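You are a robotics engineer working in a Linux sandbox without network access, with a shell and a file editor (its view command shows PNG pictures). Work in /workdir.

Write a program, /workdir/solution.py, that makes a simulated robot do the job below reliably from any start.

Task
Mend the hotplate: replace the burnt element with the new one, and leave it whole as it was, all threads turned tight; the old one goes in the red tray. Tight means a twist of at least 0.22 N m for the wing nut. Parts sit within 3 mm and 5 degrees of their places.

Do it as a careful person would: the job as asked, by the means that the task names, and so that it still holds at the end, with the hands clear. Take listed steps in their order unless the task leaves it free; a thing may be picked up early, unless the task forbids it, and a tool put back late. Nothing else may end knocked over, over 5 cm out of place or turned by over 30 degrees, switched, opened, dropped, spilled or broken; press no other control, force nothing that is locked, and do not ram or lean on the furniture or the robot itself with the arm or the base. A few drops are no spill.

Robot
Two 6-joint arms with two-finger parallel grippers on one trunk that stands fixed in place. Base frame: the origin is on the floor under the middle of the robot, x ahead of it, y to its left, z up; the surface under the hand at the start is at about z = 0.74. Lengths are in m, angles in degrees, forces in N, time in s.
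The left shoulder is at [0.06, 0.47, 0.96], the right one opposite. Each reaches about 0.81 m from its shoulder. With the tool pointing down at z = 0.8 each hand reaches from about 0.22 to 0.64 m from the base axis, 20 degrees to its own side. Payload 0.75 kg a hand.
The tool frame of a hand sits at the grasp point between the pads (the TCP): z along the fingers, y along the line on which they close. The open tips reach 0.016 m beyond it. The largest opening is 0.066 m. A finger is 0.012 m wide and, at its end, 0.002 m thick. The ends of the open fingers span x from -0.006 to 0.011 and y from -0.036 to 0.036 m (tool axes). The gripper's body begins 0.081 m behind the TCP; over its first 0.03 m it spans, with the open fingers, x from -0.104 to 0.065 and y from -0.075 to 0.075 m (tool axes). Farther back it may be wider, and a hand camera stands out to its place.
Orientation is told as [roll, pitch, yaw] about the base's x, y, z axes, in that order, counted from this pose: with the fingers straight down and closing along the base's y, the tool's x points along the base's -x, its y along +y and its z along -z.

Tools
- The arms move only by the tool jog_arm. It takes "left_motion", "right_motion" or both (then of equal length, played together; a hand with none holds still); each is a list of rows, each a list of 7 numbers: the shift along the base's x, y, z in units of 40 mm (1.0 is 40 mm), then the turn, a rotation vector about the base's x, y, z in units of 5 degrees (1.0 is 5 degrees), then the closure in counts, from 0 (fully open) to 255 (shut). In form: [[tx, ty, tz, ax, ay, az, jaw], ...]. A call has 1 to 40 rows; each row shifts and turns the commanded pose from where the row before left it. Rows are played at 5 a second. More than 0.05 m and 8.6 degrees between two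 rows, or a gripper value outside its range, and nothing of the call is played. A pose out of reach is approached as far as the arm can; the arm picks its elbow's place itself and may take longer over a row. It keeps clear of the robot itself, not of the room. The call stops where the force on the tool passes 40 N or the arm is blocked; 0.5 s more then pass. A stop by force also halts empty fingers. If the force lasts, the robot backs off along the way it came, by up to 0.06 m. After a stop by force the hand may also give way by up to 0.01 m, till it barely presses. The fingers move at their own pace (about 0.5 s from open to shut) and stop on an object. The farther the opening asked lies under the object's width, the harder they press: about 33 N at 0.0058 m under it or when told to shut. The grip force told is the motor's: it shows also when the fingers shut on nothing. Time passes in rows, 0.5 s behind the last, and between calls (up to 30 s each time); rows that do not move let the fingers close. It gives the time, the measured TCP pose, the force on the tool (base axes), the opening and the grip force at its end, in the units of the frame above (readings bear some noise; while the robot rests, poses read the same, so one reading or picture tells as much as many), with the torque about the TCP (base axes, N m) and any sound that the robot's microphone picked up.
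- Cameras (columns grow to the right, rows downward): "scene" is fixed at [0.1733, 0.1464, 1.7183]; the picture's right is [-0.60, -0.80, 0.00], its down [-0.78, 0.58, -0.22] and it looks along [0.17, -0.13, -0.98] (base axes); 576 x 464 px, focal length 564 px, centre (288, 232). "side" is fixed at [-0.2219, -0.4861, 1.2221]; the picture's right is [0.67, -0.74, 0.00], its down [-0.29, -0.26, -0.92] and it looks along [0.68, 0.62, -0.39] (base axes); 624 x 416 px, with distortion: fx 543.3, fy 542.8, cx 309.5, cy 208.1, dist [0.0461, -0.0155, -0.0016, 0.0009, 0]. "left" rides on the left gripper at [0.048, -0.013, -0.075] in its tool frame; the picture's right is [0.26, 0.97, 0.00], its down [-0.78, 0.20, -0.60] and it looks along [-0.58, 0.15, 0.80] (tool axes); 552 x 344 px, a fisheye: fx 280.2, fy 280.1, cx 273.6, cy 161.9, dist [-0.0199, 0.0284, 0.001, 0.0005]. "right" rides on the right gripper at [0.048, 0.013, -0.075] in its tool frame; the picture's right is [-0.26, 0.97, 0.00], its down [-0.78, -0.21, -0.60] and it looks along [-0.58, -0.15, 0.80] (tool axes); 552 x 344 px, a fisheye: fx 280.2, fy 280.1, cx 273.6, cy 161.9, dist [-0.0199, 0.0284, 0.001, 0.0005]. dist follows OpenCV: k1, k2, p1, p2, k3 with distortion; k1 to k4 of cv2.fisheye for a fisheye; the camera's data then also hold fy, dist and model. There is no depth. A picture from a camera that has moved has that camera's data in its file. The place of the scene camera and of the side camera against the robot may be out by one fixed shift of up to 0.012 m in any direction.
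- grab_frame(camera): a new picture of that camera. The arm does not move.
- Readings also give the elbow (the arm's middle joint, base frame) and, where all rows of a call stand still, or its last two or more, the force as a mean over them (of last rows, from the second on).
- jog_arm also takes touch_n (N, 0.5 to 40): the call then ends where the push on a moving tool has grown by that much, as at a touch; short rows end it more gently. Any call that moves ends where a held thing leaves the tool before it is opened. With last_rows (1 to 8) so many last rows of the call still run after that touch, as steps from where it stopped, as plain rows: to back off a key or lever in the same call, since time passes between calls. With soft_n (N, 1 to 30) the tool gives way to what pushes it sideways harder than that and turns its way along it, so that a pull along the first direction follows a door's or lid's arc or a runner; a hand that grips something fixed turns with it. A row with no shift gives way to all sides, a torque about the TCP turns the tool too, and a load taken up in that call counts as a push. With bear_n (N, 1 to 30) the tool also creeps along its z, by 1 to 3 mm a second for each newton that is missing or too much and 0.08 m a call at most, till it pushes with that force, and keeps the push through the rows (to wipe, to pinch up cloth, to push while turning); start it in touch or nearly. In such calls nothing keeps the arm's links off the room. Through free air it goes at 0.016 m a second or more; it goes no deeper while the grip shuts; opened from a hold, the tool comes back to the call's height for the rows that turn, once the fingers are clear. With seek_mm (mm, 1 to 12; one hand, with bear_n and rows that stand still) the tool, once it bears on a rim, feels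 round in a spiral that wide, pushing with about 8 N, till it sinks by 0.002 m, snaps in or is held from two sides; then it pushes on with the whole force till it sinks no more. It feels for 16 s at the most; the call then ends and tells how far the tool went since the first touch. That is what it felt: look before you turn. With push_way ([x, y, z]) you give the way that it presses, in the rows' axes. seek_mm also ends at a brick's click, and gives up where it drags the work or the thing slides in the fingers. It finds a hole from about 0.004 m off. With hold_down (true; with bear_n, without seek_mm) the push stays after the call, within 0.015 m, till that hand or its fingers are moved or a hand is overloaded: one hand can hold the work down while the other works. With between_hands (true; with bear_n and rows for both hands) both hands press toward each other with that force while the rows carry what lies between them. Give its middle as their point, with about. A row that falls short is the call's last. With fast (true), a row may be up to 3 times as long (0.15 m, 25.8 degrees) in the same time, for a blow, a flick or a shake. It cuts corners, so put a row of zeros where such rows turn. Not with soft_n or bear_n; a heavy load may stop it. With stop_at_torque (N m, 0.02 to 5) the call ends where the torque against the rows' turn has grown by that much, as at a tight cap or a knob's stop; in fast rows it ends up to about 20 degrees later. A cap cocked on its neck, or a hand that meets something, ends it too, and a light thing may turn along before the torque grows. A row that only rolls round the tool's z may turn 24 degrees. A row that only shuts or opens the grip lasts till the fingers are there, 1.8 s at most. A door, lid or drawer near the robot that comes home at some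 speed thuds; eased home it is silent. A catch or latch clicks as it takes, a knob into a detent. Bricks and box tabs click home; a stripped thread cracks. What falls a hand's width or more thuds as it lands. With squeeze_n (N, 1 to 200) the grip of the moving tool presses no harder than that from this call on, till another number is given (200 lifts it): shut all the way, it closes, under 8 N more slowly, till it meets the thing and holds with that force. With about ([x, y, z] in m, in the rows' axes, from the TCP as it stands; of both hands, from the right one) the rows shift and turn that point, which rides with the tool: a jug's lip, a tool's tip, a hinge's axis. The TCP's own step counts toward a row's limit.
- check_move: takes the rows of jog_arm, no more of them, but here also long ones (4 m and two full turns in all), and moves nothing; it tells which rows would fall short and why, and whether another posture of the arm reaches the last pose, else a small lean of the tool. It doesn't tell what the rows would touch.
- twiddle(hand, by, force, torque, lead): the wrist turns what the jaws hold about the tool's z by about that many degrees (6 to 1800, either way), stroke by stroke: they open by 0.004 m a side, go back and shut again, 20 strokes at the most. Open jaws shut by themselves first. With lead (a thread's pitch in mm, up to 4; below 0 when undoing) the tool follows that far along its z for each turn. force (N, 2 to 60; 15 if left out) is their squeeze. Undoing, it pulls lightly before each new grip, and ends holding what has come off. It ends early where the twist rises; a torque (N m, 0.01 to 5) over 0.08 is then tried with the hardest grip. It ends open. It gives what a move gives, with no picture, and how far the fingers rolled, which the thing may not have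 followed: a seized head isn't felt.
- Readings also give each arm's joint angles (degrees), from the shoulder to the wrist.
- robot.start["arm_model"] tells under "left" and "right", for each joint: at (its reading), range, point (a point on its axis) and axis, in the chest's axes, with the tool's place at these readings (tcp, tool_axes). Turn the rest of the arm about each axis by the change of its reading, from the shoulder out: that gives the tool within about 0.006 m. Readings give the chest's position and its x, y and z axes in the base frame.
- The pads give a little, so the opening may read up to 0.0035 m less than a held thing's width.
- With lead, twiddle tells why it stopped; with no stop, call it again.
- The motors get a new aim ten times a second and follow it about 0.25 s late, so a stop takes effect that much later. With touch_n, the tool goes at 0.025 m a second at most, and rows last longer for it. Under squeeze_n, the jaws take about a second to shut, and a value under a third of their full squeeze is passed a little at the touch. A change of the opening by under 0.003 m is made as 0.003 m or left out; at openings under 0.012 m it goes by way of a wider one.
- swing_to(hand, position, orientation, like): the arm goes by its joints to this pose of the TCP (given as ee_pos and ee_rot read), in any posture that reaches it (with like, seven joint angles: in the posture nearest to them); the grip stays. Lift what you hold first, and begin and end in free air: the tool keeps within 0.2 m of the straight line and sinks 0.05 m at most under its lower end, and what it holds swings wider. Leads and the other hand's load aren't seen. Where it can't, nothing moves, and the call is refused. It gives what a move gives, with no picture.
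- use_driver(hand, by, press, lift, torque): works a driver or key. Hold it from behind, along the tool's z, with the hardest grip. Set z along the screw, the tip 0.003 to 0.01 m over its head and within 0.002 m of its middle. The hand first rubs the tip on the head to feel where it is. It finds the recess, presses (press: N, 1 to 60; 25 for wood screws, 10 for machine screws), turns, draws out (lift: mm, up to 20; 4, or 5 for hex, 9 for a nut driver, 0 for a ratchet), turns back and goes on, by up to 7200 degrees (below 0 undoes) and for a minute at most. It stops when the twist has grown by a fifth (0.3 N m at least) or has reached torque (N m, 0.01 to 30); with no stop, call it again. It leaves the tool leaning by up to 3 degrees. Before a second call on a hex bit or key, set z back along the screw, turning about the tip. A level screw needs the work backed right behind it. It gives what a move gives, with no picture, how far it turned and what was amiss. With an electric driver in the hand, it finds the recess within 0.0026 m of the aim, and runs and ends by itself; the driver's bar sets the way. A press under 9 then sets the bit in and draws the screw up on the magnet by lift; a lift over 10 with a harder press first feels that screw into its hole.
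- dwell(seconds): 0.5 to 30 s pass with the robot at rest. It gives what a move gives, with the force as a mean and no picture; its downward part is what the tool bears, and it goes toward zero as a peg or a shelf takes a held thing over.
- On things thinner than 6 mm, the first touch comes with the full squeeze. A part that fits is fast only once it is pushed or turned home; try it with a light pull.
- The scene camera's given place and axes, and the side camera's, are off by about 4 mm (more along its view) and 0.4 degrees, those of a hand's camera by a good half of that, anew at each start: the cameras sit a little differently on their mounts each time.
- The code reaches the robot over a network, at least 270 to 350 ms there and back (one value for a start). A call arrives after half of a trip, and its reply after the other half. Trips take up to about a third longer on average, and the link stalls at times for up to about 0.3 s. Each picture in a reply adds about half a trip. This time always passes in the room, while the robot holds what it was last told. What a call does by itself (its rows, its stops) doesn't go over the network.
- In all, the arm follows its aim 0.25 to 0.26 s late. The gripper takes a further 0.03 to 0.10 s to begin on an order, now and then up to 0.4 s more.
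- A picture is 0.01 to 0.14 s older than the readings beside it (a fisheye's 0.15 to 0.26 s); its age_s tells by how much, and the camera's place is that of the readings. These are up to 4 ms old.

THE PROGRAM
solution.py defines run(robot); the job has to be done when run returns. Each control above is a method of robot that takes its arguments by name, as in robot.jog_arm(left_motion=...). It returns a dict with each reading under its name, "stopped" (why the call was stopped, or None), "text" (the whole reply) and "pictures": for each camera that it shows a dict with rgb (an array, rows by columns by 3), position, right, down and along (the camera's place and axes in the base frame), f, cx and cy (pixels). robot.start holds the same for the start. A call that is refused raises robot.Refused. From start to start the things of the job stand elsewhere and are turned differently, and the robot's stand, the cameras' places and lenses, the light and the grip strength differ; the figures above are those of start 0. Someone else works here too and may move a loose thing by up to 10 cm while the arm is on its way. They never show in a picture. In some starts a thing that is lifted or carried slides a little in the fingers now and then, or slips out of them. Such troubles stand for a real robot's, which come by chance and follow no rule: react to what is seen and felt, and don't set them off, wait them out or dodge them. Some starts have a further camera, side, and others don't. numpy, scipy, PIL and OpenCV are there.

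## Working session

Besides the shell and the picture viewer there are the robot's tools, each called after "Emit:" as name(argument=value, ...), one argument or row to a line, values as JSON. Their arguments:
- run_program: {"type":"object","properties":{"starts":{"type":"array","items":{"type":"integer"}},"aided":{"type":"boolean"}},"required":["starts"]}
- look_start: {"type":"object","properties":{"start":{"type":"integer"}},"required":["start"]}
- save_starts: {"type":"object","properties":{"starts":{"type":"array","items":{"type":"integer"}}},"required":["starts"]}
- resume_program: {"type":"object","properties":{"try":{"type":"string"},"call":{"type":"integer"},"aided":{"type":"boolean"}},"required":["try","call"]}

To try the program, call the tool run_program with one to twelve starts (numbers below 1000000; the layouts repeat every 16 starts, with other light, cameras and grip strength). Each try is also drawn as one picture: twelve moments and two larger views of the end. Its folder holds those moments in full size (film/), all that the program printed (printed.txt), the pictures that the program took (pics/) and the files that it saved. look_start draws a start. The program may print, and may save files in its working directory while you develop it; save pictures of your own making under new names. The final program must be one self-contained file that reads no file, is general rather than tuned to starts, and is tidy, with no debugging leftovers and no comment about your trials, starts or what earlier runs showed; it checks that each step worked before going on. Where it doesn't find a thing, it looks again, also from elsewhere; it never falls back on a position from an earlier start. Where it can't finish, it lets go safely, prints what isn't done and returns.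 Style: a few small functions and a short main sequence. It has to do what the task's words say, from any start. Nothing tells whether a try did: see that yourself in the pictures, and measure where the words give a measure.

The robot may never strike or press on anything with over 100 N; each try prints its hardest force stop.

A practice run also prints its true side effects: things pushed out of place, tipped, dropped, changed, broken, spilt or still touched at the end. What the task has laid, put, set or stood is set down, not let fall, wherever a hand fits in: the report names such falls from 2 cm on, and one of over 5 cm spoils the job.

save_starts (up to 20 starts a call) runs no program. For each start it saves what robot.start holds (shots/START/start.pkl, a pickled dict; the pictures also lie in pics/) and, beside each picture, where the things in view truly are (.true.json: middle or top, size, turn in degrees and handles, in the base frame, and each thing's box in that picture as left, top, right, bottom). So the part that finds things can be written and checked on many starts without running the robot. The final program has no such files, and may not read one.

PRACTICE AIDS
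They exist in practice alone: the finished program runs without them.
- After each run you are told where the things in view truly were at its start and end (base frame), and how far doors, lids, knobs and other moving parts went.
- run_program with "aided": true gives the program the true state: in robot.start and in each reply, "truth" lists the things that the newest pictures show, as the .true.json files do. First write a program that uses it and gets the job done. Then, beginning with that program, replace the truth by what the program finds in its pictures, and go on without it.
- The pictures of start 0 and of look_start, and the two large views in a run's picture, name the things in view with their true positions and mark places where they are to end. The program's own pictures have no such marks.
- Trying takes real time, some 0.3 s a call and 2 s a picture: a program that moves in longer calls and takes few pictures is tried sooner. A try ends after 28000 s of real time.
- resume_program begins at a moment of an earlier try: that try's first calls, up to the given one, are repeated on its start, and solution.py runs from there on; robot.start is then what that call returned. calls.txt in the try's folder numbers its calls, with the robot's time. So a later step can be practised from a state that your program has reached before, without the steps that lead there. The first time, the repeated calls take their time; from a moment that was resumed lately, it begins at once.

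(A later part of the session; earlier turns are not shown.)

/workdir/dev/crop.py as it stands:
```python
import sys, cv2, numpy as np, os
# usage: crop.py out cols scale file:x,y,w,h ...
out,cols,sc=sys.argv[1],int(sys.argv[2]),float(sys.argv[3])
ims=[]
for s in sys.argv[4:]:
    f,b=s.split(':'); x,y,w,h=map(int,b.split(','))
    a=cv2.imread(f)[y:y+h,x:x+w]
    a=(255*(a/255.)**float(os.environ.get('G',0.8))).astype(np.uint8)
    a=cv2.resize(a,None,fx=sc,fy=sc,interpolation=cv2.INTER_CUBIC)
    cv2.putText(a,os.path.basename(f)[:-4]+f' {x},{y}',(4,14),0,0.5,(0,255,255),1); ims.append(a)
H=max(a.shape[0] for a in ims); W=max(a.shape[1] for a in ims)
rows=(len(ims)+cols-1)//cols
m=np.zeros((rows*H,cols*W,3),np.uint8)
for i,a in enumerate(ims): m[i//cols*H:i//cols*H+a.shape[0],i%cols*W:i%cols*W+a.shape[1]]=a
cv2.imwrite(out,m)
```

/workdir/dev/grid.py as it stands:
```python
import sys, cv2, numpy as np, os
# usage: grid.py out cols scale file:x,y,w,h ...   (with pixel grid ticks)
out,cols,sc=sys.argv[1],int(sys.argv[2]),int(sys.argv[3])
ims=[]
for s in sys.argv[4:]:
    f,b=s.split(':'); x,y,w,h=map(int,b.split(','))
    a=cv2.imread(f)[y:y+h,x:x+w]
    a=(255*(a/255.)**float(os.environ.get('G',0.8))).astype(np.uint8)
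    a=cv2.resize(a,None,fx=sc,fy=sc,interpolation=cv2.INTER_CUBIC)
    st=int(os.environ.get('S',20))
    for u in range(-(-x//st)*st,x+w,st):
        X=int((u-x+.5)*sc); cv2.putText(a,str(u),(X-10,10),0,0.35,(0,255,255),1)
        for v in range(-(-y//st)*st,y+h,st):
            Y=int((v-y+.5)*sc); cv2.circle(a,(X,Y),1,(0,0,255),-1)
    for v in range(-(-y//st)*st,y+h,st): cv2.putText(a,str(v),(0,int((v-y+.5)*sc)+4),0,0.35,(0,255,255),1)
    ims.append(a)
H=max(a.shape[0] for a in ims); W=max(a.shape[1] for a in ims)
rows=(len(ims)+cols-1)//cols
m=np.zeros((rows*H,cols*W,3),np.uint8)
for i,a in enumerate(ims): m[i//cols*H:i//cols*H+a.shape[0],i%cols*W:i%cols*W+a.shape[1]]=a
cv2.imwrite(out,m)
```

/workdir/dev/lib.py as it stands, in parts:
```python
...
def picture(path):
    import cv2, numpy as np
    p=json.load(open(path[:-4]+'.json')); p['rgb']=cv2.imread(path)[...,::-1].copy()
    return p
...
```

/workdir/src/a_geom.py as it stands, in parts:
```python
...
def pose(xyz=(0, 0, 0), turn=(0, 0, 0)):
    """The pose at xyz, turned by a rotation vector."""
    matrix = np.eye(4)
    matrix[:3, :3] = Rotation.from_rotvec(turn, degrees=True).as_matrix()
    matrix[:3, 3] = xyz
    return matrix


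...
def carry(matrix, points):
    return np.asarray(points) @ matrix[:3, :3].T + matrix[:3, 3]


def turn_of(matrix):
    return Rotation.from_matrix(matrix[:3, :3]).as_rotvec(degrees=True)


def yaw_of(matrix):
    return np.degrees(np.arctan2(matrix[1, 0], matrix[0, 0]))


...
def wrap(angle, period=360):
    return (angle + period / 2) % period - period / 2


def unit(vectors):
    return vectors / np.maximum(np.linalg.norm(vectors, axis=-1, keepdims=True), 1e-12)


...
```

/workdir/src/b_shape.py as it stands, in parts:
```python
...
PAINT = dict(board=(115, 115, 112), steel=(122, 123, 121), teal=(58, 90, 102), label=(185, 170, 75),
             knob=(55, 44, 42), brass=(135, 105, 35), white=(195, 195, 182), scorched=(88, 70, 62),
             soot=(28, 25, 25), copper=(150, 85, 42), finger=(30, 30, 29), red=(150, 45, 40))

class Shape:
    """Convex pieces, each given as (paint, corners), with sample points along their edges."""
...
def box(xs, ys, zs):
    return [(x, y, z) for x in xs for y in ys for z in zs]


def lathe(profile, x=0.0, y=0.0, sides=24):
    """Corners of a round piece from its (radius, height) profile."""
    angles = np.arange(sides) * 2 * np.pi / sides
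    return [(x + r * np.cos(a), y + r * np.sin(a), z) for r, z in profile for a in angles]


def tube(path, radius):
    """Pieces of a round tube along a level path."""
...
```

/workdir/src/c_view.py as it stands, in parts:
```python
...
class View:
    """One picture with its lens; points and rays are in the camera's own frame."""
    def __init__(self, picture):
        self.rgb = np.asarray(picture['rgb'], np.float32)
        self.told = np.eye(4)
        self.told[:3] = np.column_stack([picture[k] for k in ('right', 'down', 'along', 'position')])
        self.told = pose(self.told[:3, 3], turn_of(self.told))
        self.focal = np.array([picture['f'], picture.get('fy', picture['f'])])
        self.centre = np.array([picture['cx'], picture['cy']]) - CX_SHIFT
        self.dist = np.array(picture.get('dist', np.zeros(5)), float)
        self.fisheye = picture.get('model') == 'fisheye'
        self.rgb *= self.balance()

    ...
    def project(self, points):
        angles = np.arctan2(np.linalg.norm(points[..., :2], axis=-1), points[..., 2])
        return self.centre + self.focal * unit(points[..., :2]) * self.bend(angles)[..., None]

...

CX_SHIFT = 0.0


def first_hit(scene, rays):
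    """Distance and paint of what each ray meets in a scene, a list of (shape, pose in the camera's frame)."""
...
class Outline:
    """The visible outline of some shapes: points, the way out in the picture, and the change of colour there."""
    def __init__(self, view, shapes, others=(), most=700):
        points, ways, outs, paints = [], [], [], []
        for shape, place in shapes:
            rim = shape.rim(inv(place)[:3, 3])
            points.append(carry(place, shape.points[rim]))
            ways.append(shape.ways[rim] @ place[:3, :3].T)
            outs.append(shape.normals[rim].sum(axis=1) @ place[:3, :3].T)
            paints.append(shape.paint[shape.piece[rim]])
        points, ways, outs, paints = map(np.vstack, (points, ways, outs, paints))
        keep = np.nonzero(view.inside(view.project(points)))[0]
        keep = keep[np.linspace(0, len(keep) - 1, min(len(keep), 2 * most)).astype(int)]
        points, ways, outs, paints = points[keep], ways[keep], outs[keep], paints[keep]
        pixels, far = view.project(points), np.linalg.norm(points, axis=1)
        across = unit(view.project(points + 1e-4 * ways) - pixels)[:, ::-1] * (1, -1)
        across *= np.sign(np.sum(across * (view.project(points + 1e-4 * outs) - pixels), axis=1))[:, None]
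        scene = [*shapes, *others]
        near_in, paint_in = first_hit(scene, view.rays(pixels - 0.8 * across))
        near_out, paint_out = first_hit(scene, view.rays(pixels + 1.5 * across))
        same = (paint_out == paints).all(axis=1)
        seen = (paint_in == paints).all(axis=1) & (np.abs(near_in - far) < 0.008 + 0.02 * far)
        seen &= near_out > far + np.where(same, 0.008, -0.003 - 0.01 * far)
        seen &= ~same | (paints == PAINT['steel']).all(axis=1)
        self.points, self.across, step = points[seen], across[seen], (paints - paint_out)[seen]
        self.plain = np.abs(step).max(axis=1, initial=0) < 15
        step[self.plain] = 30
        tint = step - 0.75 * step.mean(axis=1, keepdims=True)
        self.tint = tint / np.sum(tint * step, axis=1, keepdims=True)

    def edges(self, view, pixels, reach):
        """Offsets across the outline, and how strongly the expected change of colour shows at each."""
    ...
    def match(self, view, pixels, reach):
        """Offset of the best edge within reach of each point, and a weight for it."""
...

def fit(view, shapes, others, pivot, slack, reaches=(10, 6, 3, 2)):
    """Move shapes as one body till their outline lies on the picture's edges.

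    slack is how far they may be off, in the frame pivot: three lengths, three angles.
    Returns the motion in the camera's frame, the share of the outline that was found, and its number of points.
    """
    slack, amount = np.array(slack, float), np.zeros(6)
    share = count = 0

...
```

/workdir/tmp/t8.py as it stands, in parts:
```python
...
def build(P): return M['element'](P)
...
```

View /workdir/tmp/a.png

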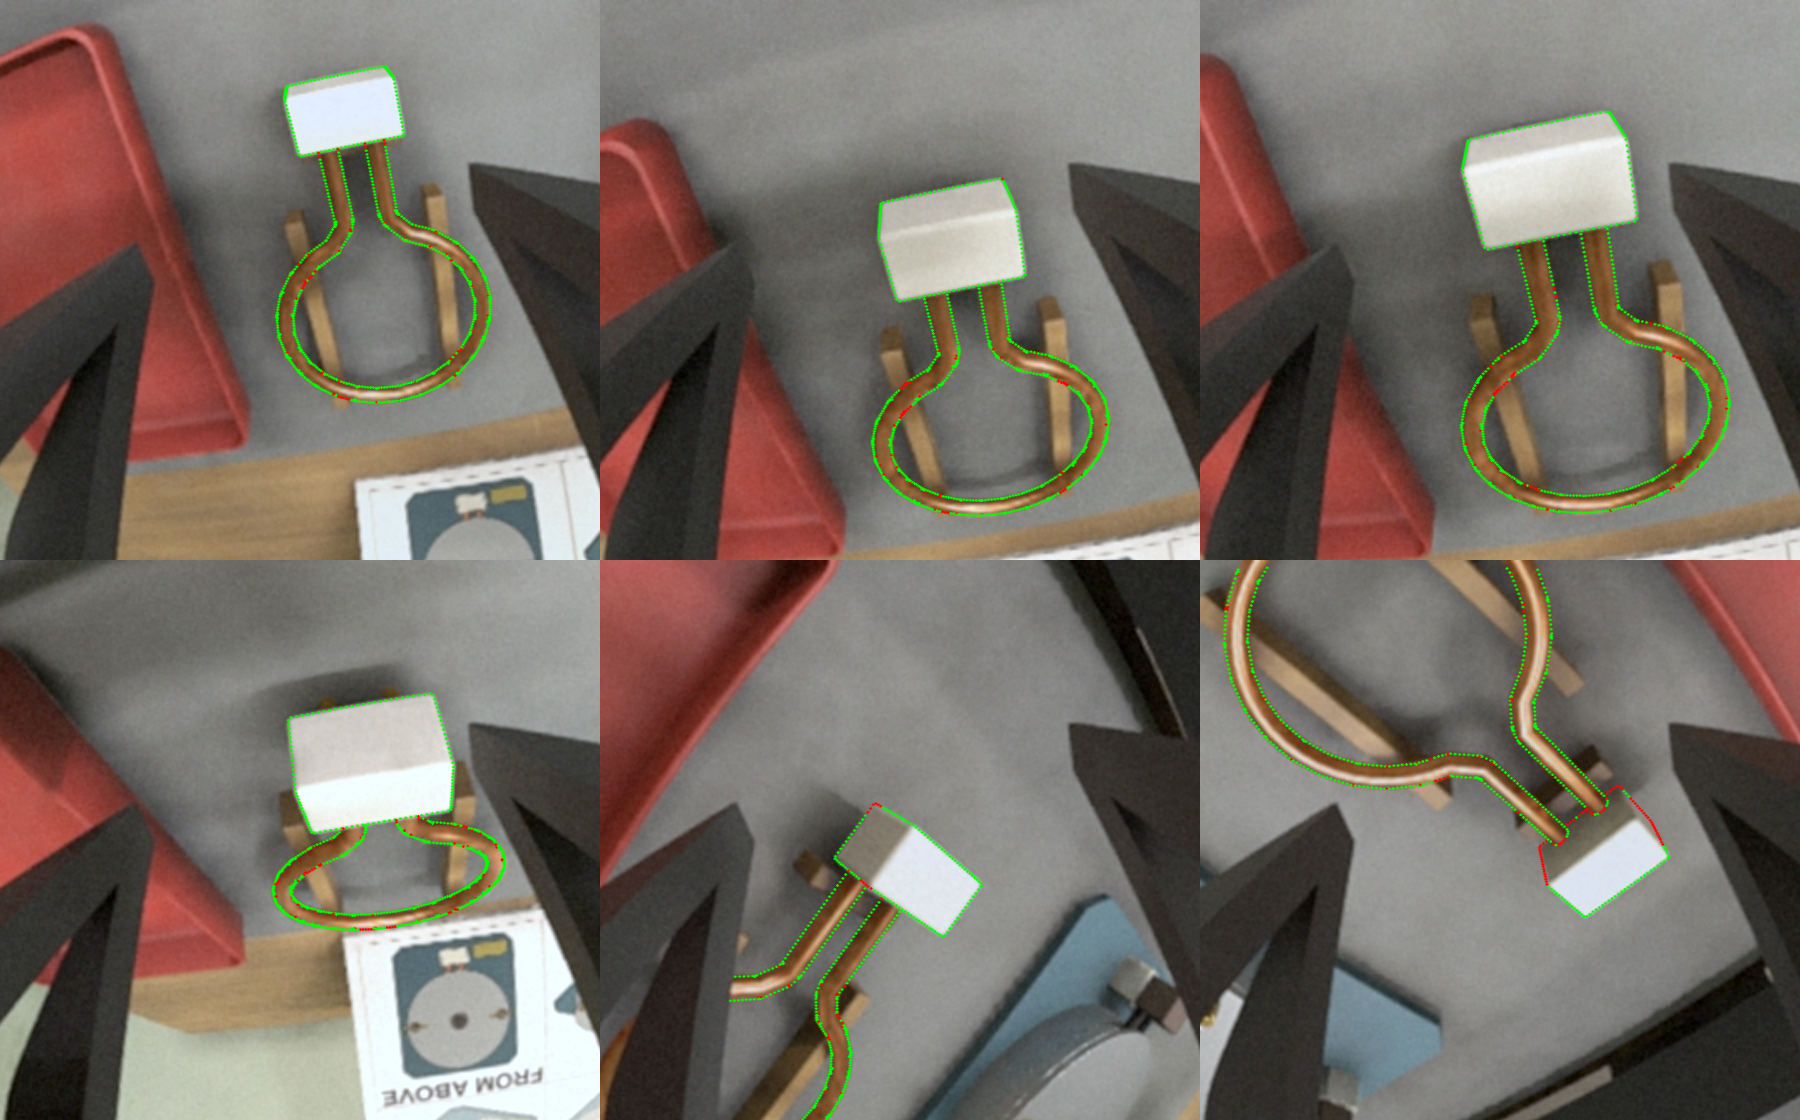

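```bash
cd /workdir
cat > src/d_parts.py <<'E'


# ---------------------------------------------------------------- the parts
# The hotplate's frame stands on the board under the cover's middle, with the socket toward -x.
# Cover and elements are drawn where they sit in that frame; a nut has its own frame at its foot.

STUD_Y = (68 * MM, -68 * MM)
COVER_TOP, STUD_TOP = 43 * MM, 62 * MM
PLUG = at(-102.5 * MM, 0, 41 * MM)


def element_shape(plug_paint, tube_paint):
    arc = np.radians(np.linspace(-159.5, 159.5, 25))
    leg = [(-92, 9.1), (-54, 9.1), (-51, 10)]
    path = [(x, -y) for x, y in leg] + [(46.4 * np.cos(a), 46.4 * np.sin(a)) for a in arc] + leg[::-1]
    return Shape([(plug_paint, box((-113.2, -91.8), (-18.7, 18.7), (30, 52.3)))]
                 + [(tube_paint, piece) for piece in tube([(x, y, 34) for x, y in path], 3.85)], 1.5)


BASE = Shape([('teal', box((-128, 88), (-77.3, 77.3), (0, 8)) + box((-113.3, 73.3), (-92, 92), (0, 8))),
              ('label', box((-116.3, -96), (29, 81.2), (8, 8.3))),
              ('white', box((-115, -90), (-21.6, 21.6), (8, 30))),
              ('mirror', lathe([(80, 8), (80, 38)], sides=48))]
             + [('steel', lathe([(4, 38), (4, 59), (2.5, 62)], y=y / MM, sides=16)) for y in STUD_Y])
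COVER = Shape([('steel', lathe([(79.8, 38), (79.8, 42.6)], sides=72)),
               ('mirror', lathe([(6.5, 43), (6.5, 54)], sides=12)),
               ('knob', lathe([(13.9, 54), (13.9, 69.2), (10.8, 72.5)]))])
WING = [(7, 0.5), (18.4, 10.3), (18.8, 20.7), (12.3, 21), (7, 12.3)]
NUT = Shape([('brass', lathe([(7.9, 0), (7.9, 9.8)]))]
            + [('brass', [(x, side * y, z) for y, z in WING for x in (-1.6, 1.6)]) for side in (-1, 1)], 1.0)
NEW, BURNT = element_shape('white', 'copper'), element_shape('scorched', 'soot')
FINGER = Shape([('finger', box((-1.5, 8.4), (0, 1.75), (16,)) + box((-21.9, 20.2), (5.5, 26), (-42,)))])
KNUCKLE = Shape([('mirror', box((-26, 25), (3, 31), (-70, -37)))])
E
python3 - <<'E'
import re
s=open('/workdir/src/b_shape.py').read()
s=s.replace("red=(150, 45, 40))","red=(150, 45, 40),\n             mirror=(0, 0, 0))")
open('/workdir/src/b_shape.py','w').write(s)
s=open('/workdir/src/c_view.py').read()
s=s.replace("        self.points, self.across, step =","        seen &= paints.any(axis=1)\n        paint_out[~paint_out.any(axis=1)] = PAINT['steel']\n        self.points, self.across, step =")
s=s.replace(" - CX_SHIFT","").replace("CX_SHIFT = 0.0\n\n\n","")
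i=s.index("def fit(")
s=s[:i]+'''class Fit:
    """Moves shapes as one body till their outline lies on the picture's edges.

    Each column of spread is one way in which they may be off, in the frame pivot: three lengths, three angles.
    motion is the result in the camera's frame, share the part of the outline found, count its number of points.
    """

    def __init__(self, view, shapes, others, pivot, spread, reaches=(10, 6, 3, 2), begin=None):
        self.view, self.pivot = view, pivot
        self.spread = np.diag(spread) if np.ndim(spread) == 1 else spread
        self.amount = np.zeros(self.spread.shape[1]) if begin is None else begin
        self.sureness, self.share, self.count = np.eye(len(self.amount)), 0.0, 0
        for reach in reaches:
            outline = Outline(view, [(shape, self.motion @ place) for shape, place in shapes], others)
            self.share, self.count = 0.0, len(outline.points)
            if self.count < 8:
                break
            points = carry(inv(self.motion), outline.points)
            for _ in range(3):
                self.improve(outline, points, reach)

    @property
    def motion(self):
        return self.moved(self.spread @ self.amount)

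    def moved(self, twist):
        return self.pivot @ pose(twist[:3], twist[3:]) @ inv(self.pivot)

    def improve(self, outline, points, reach):
        twist, nudges = self.spread @ self.amount, np.array([1e-6] * 3 + [1e-3] * 3)
        pixels = self.view.project(carry(self.moved(twist), points))
        miss, weight = outline.match(self.view, pixels, reach)
        shifts = [self.view.project(carry(self.moved(twist + nudge), points)) - pixels for nudge in np.diag(nudges)]
        slope = np.sum(np.array(shifts) * outline.across, axis=2).T / nudges @ self.spread
        step = np.zeros(len(self.amount))
        for scale in (0.6, 0.4, 0.25):
            trust = weight / (1 + ((miss - slope @ step) / (scale * reach)) ** 2) ** 2 / (0.5 + 0.25 * reach) ** 2
            self.sureness = slope.T @ (trust[:, None] * slope) + np.eye(len(step))
            step = np.linalg.solve(self.sureness, slope.T @ (trust * miss) - self.amount)
        self.amount = self.amount + step
        counted = np.where(outline.plain, 0.2, 1)
        self.share = np.sum(counted * (weight > 0.15) * (np.abs(miss - slope @ step) < 1.0)) / counted.sum()
'''
open('/workdir/src/c_view.py','w').write(s)
E
cat > src/e_hand.py <<'E'


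# ---------------------------------------------------------------- one arm

JOINTS = [0, 1, 3, 4, 5, 6]
PLAY = np.array([0.14, 0.95, 0.42, 0.12, 0.2, 0.15])
FULL_WIDTH = 0.066


def gap(goal, now):
    """Shift and turn, along the base's axes, from one pose to another."""
    return np.concatenate([goal[:3, 3] - now[:3, 3], turn_of(goal @ inv(now))])


def nudged(place, twist):
    result = pose(turn=twist[3:]) @ place
    result[:3, 3] = place[:3, 3] + twist[:3]
    return result


class Hand:
    """An arm with its gripper and camera. Poses given to it are true ones; it corrects its own readings."""

    def __init__(self, robot, side):
        self.robot, self.side, self.reply = robot, side, robot.start
        model = robot.start['arm_model'][side]
        chest = pose(robot.start['chest position'])
        chest[:3, :3] = np.transpose(robot.start['chest axes'])
        self.zero, self.limits = np.array(model['at'])[JOINTS], np.array(model['range'])[JOINTS]
        self.axes = unit(np.array(model['axis'])[JOINTS] @ chest[:3, :3].T)
        self.points = carry(chest, np.array(model['point'])[JOINTS])
        self.rest = self.read()
        self.offsets = np.zeros(9)
        self.doubt = np.diag([1.5, 1, 1, 4, 1.5, 1.5, 0.008, 0.008, 0.008]) ** 2
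        self.slack, self.jaw = np.zeros(6), 0
        self.command = at(*self.rest[:3, 3], yaw_of(self.rest @ DOWN)) @ DOWN
        self.mount = inv(View(robot.start['pictures'][side]).told) @ self.rest

    def __getitem__(self, reading):
        return np.array(self.reply[f'{self.side}_{reading}'])

    def read(self):
        turn = Rotation.from_euler('xyz', self['ee_rot'], degrees=True).as_rotvec(degrees=True)
        return pose(self['ee_pos'], turn) @ DOWN

    def chain(self, joints):
        """Tool pose at these joint angles, and how it shifts and turns for each degree of each joint."""
        link, axes, points = np.eye(4), [], []
        for axis, point, angle in zip(self.axes, self.points, joints - self.zero):
            axes.append(link[:3, :3] @ axis)
            points.append(carry(link, point))
            link = link @ pose(point, axis * angle) @ pose(-point)
        tool = link @ self.rest
        return tool, np.vstack([np.radians(np.cross(axes, tool[:3, 3] - points)).T, np.transpose(axes)])

    def solve(self, tool):
        """Joint angles for a tool pose, with the elbow up and the wrist not flipped."""
        wrist = carry(tool @ inv(self.rest), self.points[4]) - self.points[1]
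        upper, fore = self.points[2] - self.points[1], self.points[4] - self.points[2]
        bearing = np.degrees(np.arctan2(wrist[1], wrist[0]) - np.arctan2(*(upper + fore)[1::-1]))
        joints = np.array([self.zero[0] + wrap(bearing) * self.axes[0, 2], 25, 85, 0, 70, 0])
        joints[5] = wrap(turn_of(inv(self.chain(joints)[0]) @ tool)[2] * self.roll_sign)
        for _ in range(14):
            now, slope = self.chain(joints)
            miss = gap(tool, now)
            if np.abs(miss / ([MM] * 3 + [1] * 3)).max() < 0.01:
                joints[5] = wrap(joints[5])
                return joints
            step = np.linalg.solve(slope, miss)
            joints += step * min(1, 35 / np.abs(step).max())
        return None

    @property
    def roll_sign(self):
        return np.sign(self.axes[5] @ self.rest[:3, 2])

    def joints(self):
        return self['joint angles'][JOINTS].astype(float)

    def error_slope(self, joints):
        return np.hstack([self.chain(joints)[1], np.eye(6)[:, :3]])

    def now(self):
        """The true pose of the tool."""
        return nudged(self.read(), self.error_slope(self.joints()) @ self.offsets)

    def reading_for(self, goal):
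        """What the pose will read when the tool is truly at goal."""
        joints = self.solve(goal)
        return nudged(goal, -self.error_slope(self.joints() if joints is None else joints) @ self.offsets)

    def call(self, tool, **arguments):
        """Runs one of the robot's tools, and keeps track of where each joint stands in its play."""
        command, reading = self.command, self.read()
        self.reply = getattr(self.robot, tool)(**arguments)
        return command, reading

    def play(self, commands, rest=2, **options):
        """Sends the arm through these commanded poses, one a row."""
        rows = [[*(gap(b, a) / ([0.04] * 3 + [5] * 3)), self.jaw] for a, b in zip([self.command, *commands], commands)]
        rows += [[0] * 6 + [self.jaw]] * rest
        before = self.read()
        for first in range(0, len(rows), 40):
            self.reply = self.robot.jog_arm(**{f'{self.side}_motion': np.array(rows[first:first + 40]).tolist()}, **options)
            if self.reply['stopped']:
                break
        last = commands[-1] if len(commands) else self.command
        slope = self.chain(self.joints())[1]
        moved, asked = np.linalg.solve(slope, gap(self.read(), before)), np.linalg.solve(slope, gap(last, self.command))
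        self.slack = np.where(np.abs(moved) > 0.15, np.sign(moved) * PLAY, np.clip(self.slack + asked - moved, -PLAY, PLAY))
        self.command = last
        return self.reply['stopped']

    def route(self, commands, pace):
        """Rows along straight lines through commanded poses; the wrist rolls the way that its range allows."""
        rows, roll = [], self.joints()[5]
        for a, b in zip([self.command, *commands], commands):
            joints = self.solve(b)
            spin = 0 if joints is None else joints[5] - roll
            roll += spin
            twist = gap(b @ at(yaw=-spin * self.roll_sign), a)
            count = max(np.linalg.norm(twist[:3]) / pace, (np.linalg.norm(twist[3:]) + abs(spin)) / 8.4, 1)
            shares = np.arange(1, np.ceil(count) + 1) / np.ceil(count)
            rows += [nudged(a, twist * t) @ at(yaw=spin * self.roll_sign * t) for t in shares]
        return rows

    def go(self, *goals, pace=0.03, **options):
        return self.play(self.route([self.reading_for(goal) for goal in goals], pace), **options)

    def settle(self, goal, within=0.4 * MM, tries=5):
        """Brings the tool to a nearby goal, taking up the play of each joint."""
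        for _ in range(tries):
            miss = gap(goal, self.now())
            if np.linalg.norm(miss[:3]) < within and np.linalg.norm(miss[3:]) < 0.35:
                return True
            slope = self.chain(self.joints())[1]
            turns = np.linalg.solve(slope, miss)
            turns += np.where(np.abs(turns) > 0.04, np.sign(turns) * PLAY * 0.85 - self.slack, 0)
            self.play(self.route([nudged(self.command, slope @ turns)], 0.01))
        return False

    def grip(self, width, **options):
        self.jaw = round(255 * (1 - width / FULL_WIDTH))
        self.play([], rest=5, **options)
        return float(self['grip_width'])

    def fingers(self, shapes=(FINGER, KNUCKLE)):
        """The fingers, in the camera's frame."""
        finger = at(y=float(self['grip_width']) / 2)
        return [(shape, self.mount @ np.diag([1, side, 1, 1]) @ finger) for shape in shapes for side in (1, -1)]

    def look(self):
        return View(self.robot.grab_frame(camera=self.side)['pictures'][self.side])

    def calibrate(self, view):
        """Finds how the camera sits on its mount from the fingers in its picture."""
        found = Fit(view, self.fingers([FINGER]), self.fingers([KNUCKLE]), self.mount,
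                    [2 * MM, 2 * MM, 3 * MM, 0.2, 0.2, 0.2], (20, 12, 6, 3, 2, 2))
        if found.share > 0.85:
            self.mount = found.motion @ self.mount
        return found.share

    def to_camera(self):
        return self.mount @ inv(self.now())

    def locate(self, view, landmarks, others=(), reaches=(8, 4, 2, 2)):
        """Corrects the readings by things whose places are known."""
        camera, tool = self.to_camera(), self.now()
        root = np.linalg.cholesky(self.doubt + np.diag([0.1] * 3 + [0.2] * 3 + [0.3 * MM] * 3) ** 2)
        found = Fit(view, [(shape, camera @ place) for shape, place in landmarks], self.fingers() + list(others),
                    camera @ pose(tool[:3, 3]), -self.error_slope(self.joints()) @ root, reaches)
        if found.share > 0.55 and found.count > 60:
            self.offsets = self.offsets + root @ found.amount
            self.doubt = root @ inv(np.eye(9) * 0.9 + found.sureness * 0.1) @ root.T
        return found
E
cat > dev/log.py <<'E'


# ---- development only: keeps every call and reply
import pickle as _pickle, os as _os
class Logged:
    def __init__(s, robot):
        s._r = robot; s.start = robot.start; s.Refused = robot.Refused; s.log = []
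    def __getattr__(s, name):
        f = getattr(s._r, name)
        def call(**kw):
            r = f(**kw)
            s.log.append((name, kw, {k: v for k, v in r.items() if k != 'pictures'})); s.last = r
            return r
        return call
    def save(s, extra=None):
        _pickle.dump((s.log, {k: v for k, v in s.start.items() if k != 'pictures'}, extra), open('log.pkl', 'wb'))
np.set_printoptions(precision=2, suppress=True, linewidth=200)
def show(h, tag=''):
    r = h.reply; n = h.now()
    print(f"[{r.get('t')}] {tag} true {n[:3,3]*1000} {turn_of(n @ DOWN)} F {h['contact_force']} M {h['moment']} w {h['grip_width']} gf {h['gripper_force']} q6 {h.joints()[5]} stop {r['stopped']}")
def extra(r):
    keep = [l for l in r['text'].split('\n') if not l.startswith(('left_', 'right_', 'chest', 't:', 'right joints'))]
    print('   TEXT', keep)
def truth(r, *names):
    print('   TRUTH', [(t['name'], t.get('centre'), t['yaw'], t.get('tilt')) for t in r.get('truth', []) if t['name'] in names])
E
cat > dev/build.py <<'E'
import sys,glob
# build.py [extra files...]: src + extras -> solution.py
s=''.join(open(f).read() for f in sorted(glob.glob('/workdir/src/*.py')) if not any(f.endswith(a[1:]) for a in sys.argv[1:] if a[0]=='-'))
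for f in sys.argv[1:]:
    if f[0]!='-': s+='\n'+open(f).read()
open('/workdir/solution.py','w').write(s)
compile(s,'solution.py','exec')
E
cat > dev/x1.py <<'E'
def run(robot):
    robot=Logged(robot)
    try: main(robot)
    finally: robot.save()
def main(robot):
    T={t['name']:t for t in robot.start['truth']}
    c=T['plate cover']['centre']; H=at(c[0],c[1],.752)
    L,R=Hand(robot,'left'),Hand(robot,'right')
    print(L.calibrate(View(robot.start['pictures']['left'])))
    R.go(at(0.3,-0.35,1.0)@DOWN)
    marks=[(BASE,H),(COVER,H),(BURNT,H)]+[(NUT,H@at(0,y,COVER_TOP)) for y in STUD_Y]
    def loc(reaches=(8,4,2,2),marks=marks):
        a=L.now(); f=L.locate(L.look(),marks,reaches=reaches); print('loc',round(f.share,2),f.count,gap(L.now(),a)*([1000]*3+[1]*3))
    L.go(H@at(-.11,0,.15)@DOWN); loc((30,24,16,10,6,3,2))
    N=H@at(0,STUD_Y[0],COVER_TOP)
    L.go(N@at(z=.06)@DOWN); loc()
    for z in (.045,.024):
        L.go(N@at(z=z)@DOWN); show(L,'go'); print(L.settle(N@at(z=z)@DOWN)); show(L,'settled'); loc()
    print(L.settle(N@at(z=z)@DOWN)); show(L,'settled')
    L.grip(0.046); show(L,'46'); loc()
    L.grip(0); show(L,'shut'); loc()
    for by in (-180,-360,-720,-1800,-1800):
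        L.reply=robot.twiddle(hand='left',by=by,force=30,torque=0.6,lead=-1.25); show(L,'twiddle'); extra(L.reply)
        r=robot.grab_frame(camera='left'); truth(r,'wing nut','hotplate')
E
python3 dev/build.py dev/log.py dev/x1.py
```

```text
(no output)
```

Emit:
run_program(
  starts=[0],
  aided=true,
)

```text
start 0: the program ran to its end; ended at 347 s after 37 calls; force stops 0; side effects: hot cover is still touched; hot nut is still touched; picture: runs/004_start0/film.png
truly, at the start (base frame, m): new element middle [0.373, -0.037, 0.774], turned -80.0 degrees; plate cover middle [0.39, 0.18, 0.808], turned -90.0 degrees; wing nut middle [0.39, 0.248, 0.806], turned -90.0 degrees; wing nut middle [0.39, 0.112, 0.806], turned -90.0 degrees; burnt element middle [0.359, 0.18, 0.788], turned -90.0 degrees; hot tray top [0.37, -0.187, 0.756], turned -90.0 degrees; hotplate middle [0.37, 0.18, 0.783], turned -90.0 degrees; repair board middle [0.35, 0.18, 0.754], turned -90.0 degrees; red tray middle [0.37, -0.187, 0.767], turned -90.0 degrees; hotplate leaflet middle [0.648, 0.064, 0.873], turned -91.0 degrees
truly, at the end (base frame, m): new element middle [0.374, -0.037, 0.774], turned -81.0 degrees; plate cover middle [0.389, 0.181, 0.808], turned -89.0 degrees; wing nut middle [0.388, 0.249, 0.81], turned 120.0 degrees; wing nut middle [0.39, 0.113, 0.806], turned -89.0 degrees; burnt element middle [0.358, 0.18, 0.788], turned -89.0 degrees; hot tray top [0.37, -0.187, 0.756], turned -90.0 degrees; hotplate middle [0.369, 0.181, 0.783], turned -89.0 degrees; repair board middle [0.35, 0.18, 0.754], turned -90.0 degrees; red tray middle [0.37, -0.187, 0.767], turned -90.0 degrees; hotplate leaflet middle [0.648, 0.064, 0.873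], turned -91.0 degrees
] F [ 8.3 -5.5 -3.1] M [ 0.13  0.19 -0.05] w 0.0659 gf 0.0 q6 34.6 stop None
loc 0.87 296 [ 0.09 -0.09 -0.03  0.18  0.01  0.12]
True
[33.6] settled true [389.74 247.75 819.01] [-0.19  0.11 -0.15] F [ 7.4 -5.6 -2.5] M [ 0.15  0.17 -0.13] w 0.0659 gf 0.0 q6 34.0 stop None
[35.6] 46 true [389.8  247.98 818.87] [-0.04 -0.1   0.32] F [ 8.1 -3.  -2.1] M [ 0.05  0.23 -0.01] w 0.0461 gf 0.2 q6 34.7 stop None
loc 0.84 308 [-0.31 -0.04  0.1   0.07  0.07  0.13]
[38.2] shut true [389.27 248.01 818.99] [ 0.03 -0.04  0.46] F [ 8.1 -3.8  0.1] M [ 0.45  0.27 -0.07] w 0.0368 gf 32.8 q6 34.7 stop None
loc 0.8 304 [-0.01 -0.03  0.09  0.02  0.    0.09]
[98.3] twiddle true [392.29 249.43 810.53] [-0.41  0.36 29.82] F [ 0.5 -0.4  4.4] M [ 0.25  0.21 -0.08] w 0.0144 gf 33.5 q6 62.7 stop the grip shut on nothing
   TEXT ['fingers rolled: -131.0', 'strokes: 3', 'stopped: the grip shut on nothing']
   TRUTH [('wing nut', [0.39, 0.248, 0.807], 41.0, 0), ('wing nut', [0.39, 0.112, 0.806], -90.0, 0), ('hotplate', [0.37, 0.18, 0.783], -90.0, 0)]
[161.9] twiddle true [384.23 238.27 814.06] [-0.12  1.84 60.33] F [ 0.  -0.2  3.7] M [ 0.06  0.05 -0.01] w 0.0029 gf 33.3 q6 93.8 stop the grip shut on nothing
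   TEXT ['fingers rolled: -90.0', 'strokes: 3', 'stopped: the grip shut on nothing']
   TRUTH [('wing nut', [0.39, 0.248, 0.808], -121.0, 0), ('wing nut', [0.39, 0.112, 0.806], -90.0, 0), ('hotplate', [0.37, 0.18, 0.783], -90.0, 0)]
[229.0] twiddle true [389.77 246.08 811.57] [  1.11   0.28 121.89] F [-1.6  0.5 -0.6] M [-0.09 -0.24  0.  ] w 0.0656 gf 0.0 q6 155.7 stop None
   TEXT ['fingers rolled: -234.0', 'strokes: 2']
   TRUTH [('wing nut', [0.388, 0.249, 0.808], 101.0, 0), ('wing nut', [0.39, 0.113, 0.806], -89.0, 0), ('hotplate', [0.369, 0.181, 0.783], -89.0, 0)]
[319.9] twiddle true [386.06 250.06 811.28] [  1.3    0.62 120.85] F [ 0.6 -1.   1.2] M [0.09 0.26 0.09] w 0.0656 gf 0.1 q6 154.0 stop None
   TEXT ['fingers rolled: -317.0', 'strokes: 5']
   TRUTH [('wing nut', [0.388, 0.249, 0.81], 96.0, 0), ('wing nut', [0.39, 0.113, 0.806], -89.0, 0), ('hotplate', [0.369, 0.181, 0.783], -89.0, 0)]
[346.1] twiddle true [381.76 259.83 810.33] [  0.     2.61 -59.86] F [-5.   1.4  1.5] M [-0.13 -0.29 -0.01] w 0.0029 gf 32.7 q6 -26.9 stop the grip shut on nothing
   TEXT ['fingers rolled: 0.0', 'strokes: 0', 'stopped: the grip shut on nothing']
   TRUTH [('wing nut', [0.388, 0.249, 0.81], 120.0, 0), ('wing nut', [0.39, 0.113, 0.806], -89.0, 0), ('hotplate', [0.369, 0.181, 0.783], -89.0, 0)]
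```

```bash
cd /workdir; head -c 2500 runs/004_start0/printed.txt; ls runs/004_start0/pics | grep png | tr '\n' ' '; python3 dev/crop.py tmp/a.png 4 1.5 $(for f in $(ls runs/004_start0/pics/*left.png | tail -8); do echo $f:150,20,260,200; done)
```

```text
0.9528301886792453
loc 0.88 490 [ 1.52 -7.44 -2.03  1.17 -4.34 -5.83]
loc 0.9 376 [-0.67  2.13  0.15  0.05 -0.36  0.06]
[11.3] go true [386.72 252.22 843.79] [0.77 0.01 0.32] F [-5.6  4.   3.1] M [ 0.18  0.22 -0.02] w 0.0659 gf 0.1 q6 35.4 stop None
False
[18.4] settled true [390.62 248.5  840.63] [-0.11  0.09  0.33] F [ 7.6 -4.2 -3.6] M [-0.1  -0.26 -0.04] w 0.0659 gf 0.0 q6 34.5 stop None
loc 0.89 361 [-0.02  0.09 -0.18  0.05 -0.   -0.05]
[20.4] go true [389.65 250.21 825.07] [-0.06 -0.22  0.06] F [ 1.1 -1.   3.2] M [0.11 0.26 0.02] w 0.0659 gf 0.0 q6 34.6 stop None
False
[27.5] settled true [389.23 248.82 817.88] [-0.02  0.1   0.21] F [ 8.3 -5.5 -3.1] M [ 0.13  0.19 -0.05] w 0.0659 gf 0.0 q6 34.6 stop None
loc 0.87 296 [ 0.09 -0.09 -0.03  0.18  0.01  0.12]
True
[33.6] settled true [389.74 247.75 819.01] [-0.19  0.11 -0.15] F [ 7.4 -5.6 -2.5] M [ 0.15  0.17 -0.13] w 0.0659 gf 0.0 q6 34.0 stop None
[35.6] 46 true [389.8  247.98 818.87] [-0.04 -0.1   0.32] F [ 8.1 -3.  -2.1] M [ 0.05  0.23 -0.01] w 0.0461 gf 0.2 q6 34.7 stop None
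loc 0.84 308 [-0.31 -0.04  0.1   0.07  0.07  0.13]
[38.2] shut true [389.27 248.01 818.99] [ 0.03 -0.04  0.46] F [ 8.1 -3.8  0.1] M [ 0.45  0.27 -0.07] w 0.0368 gf 32.8 q6 34.7 stop None
loc 0.8 304 [-0.01 -0.03  0.09  0.02  0.    0.09]
[98.3] twiddle true [392.29 249.43 810.53] [-0.41  0.36 29.82] F [ 0.5 -0.4  4.4] M [ 0.25  0.21 -0.08] w 0.0144 gf 33.5 q6 62.7 stop the grip shut on nothing
   TEXT ['fingers rolled: -131.0', 'strokes: 3', 'stopped: the grip shut on nothing']
   TRUTH [('wing nut', [0.39, 0.248, 0.807], 41.0, 0), ('wing nut', [0.39, 0.112, 0.806], -90.0, 0), ('hotplate', [0.37, 0.18, 0.783], -90.0, 0)]
[161.9] twiddle true [384.23 238.27 814.06] [-0.12  1.84 60.33] F [ 0.  -0.2  3.7] M [ 0.06  0.05 -0.01] w 0.0029 gf 33.3 q6 93.8 stop the grip shut on nothing
   TEXT ['fingers rolled: -90.0', 'strokes: 3', 'stopped: the grip shut on nothing']
   TRUTH [('wing nut', [0.39, 0.248, 0.808], -121.0, 0), ('wing nut', [0.39, 0.112, 0.806], -90.0, 0), ('hotplate', [0.37, 0.18, 0.783], -90.0, 0)]
[229.0] twiddle true [389.77 246.08 811.57] [  1.11   0.28 121.89] F [-1.6  0.5 -0.6] M [-0.09 -0.24  0.  ] w 0.0656 gf 0.0 q6 155.7 stop None
   TEXT ['fingers rolled: -234.0', 'strokes: 2']
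   TRUTH [('wing nut', [0.388, 0.249, 0.808], 101.0, 0), ('wing nut', [0.39, 0.113, 0.806], -89.0, 0), ('hotplate', [0.369, 0.181, 0.783], -89.0, 0)]
[319.9] twiddle true [386.06 250.06 811.28] [  1.3    0.62 120.85] F [ 0.6 -1.   1.2] M [0.000_left.png 000_right.png 000_scene.png 000_side.png 004_left.png 006_left.png 015_left.png 023_left.png 030_left.png 033_left.png 036_left.png 039_left.png 042_left.png 045_left.png 048_left.png 
```

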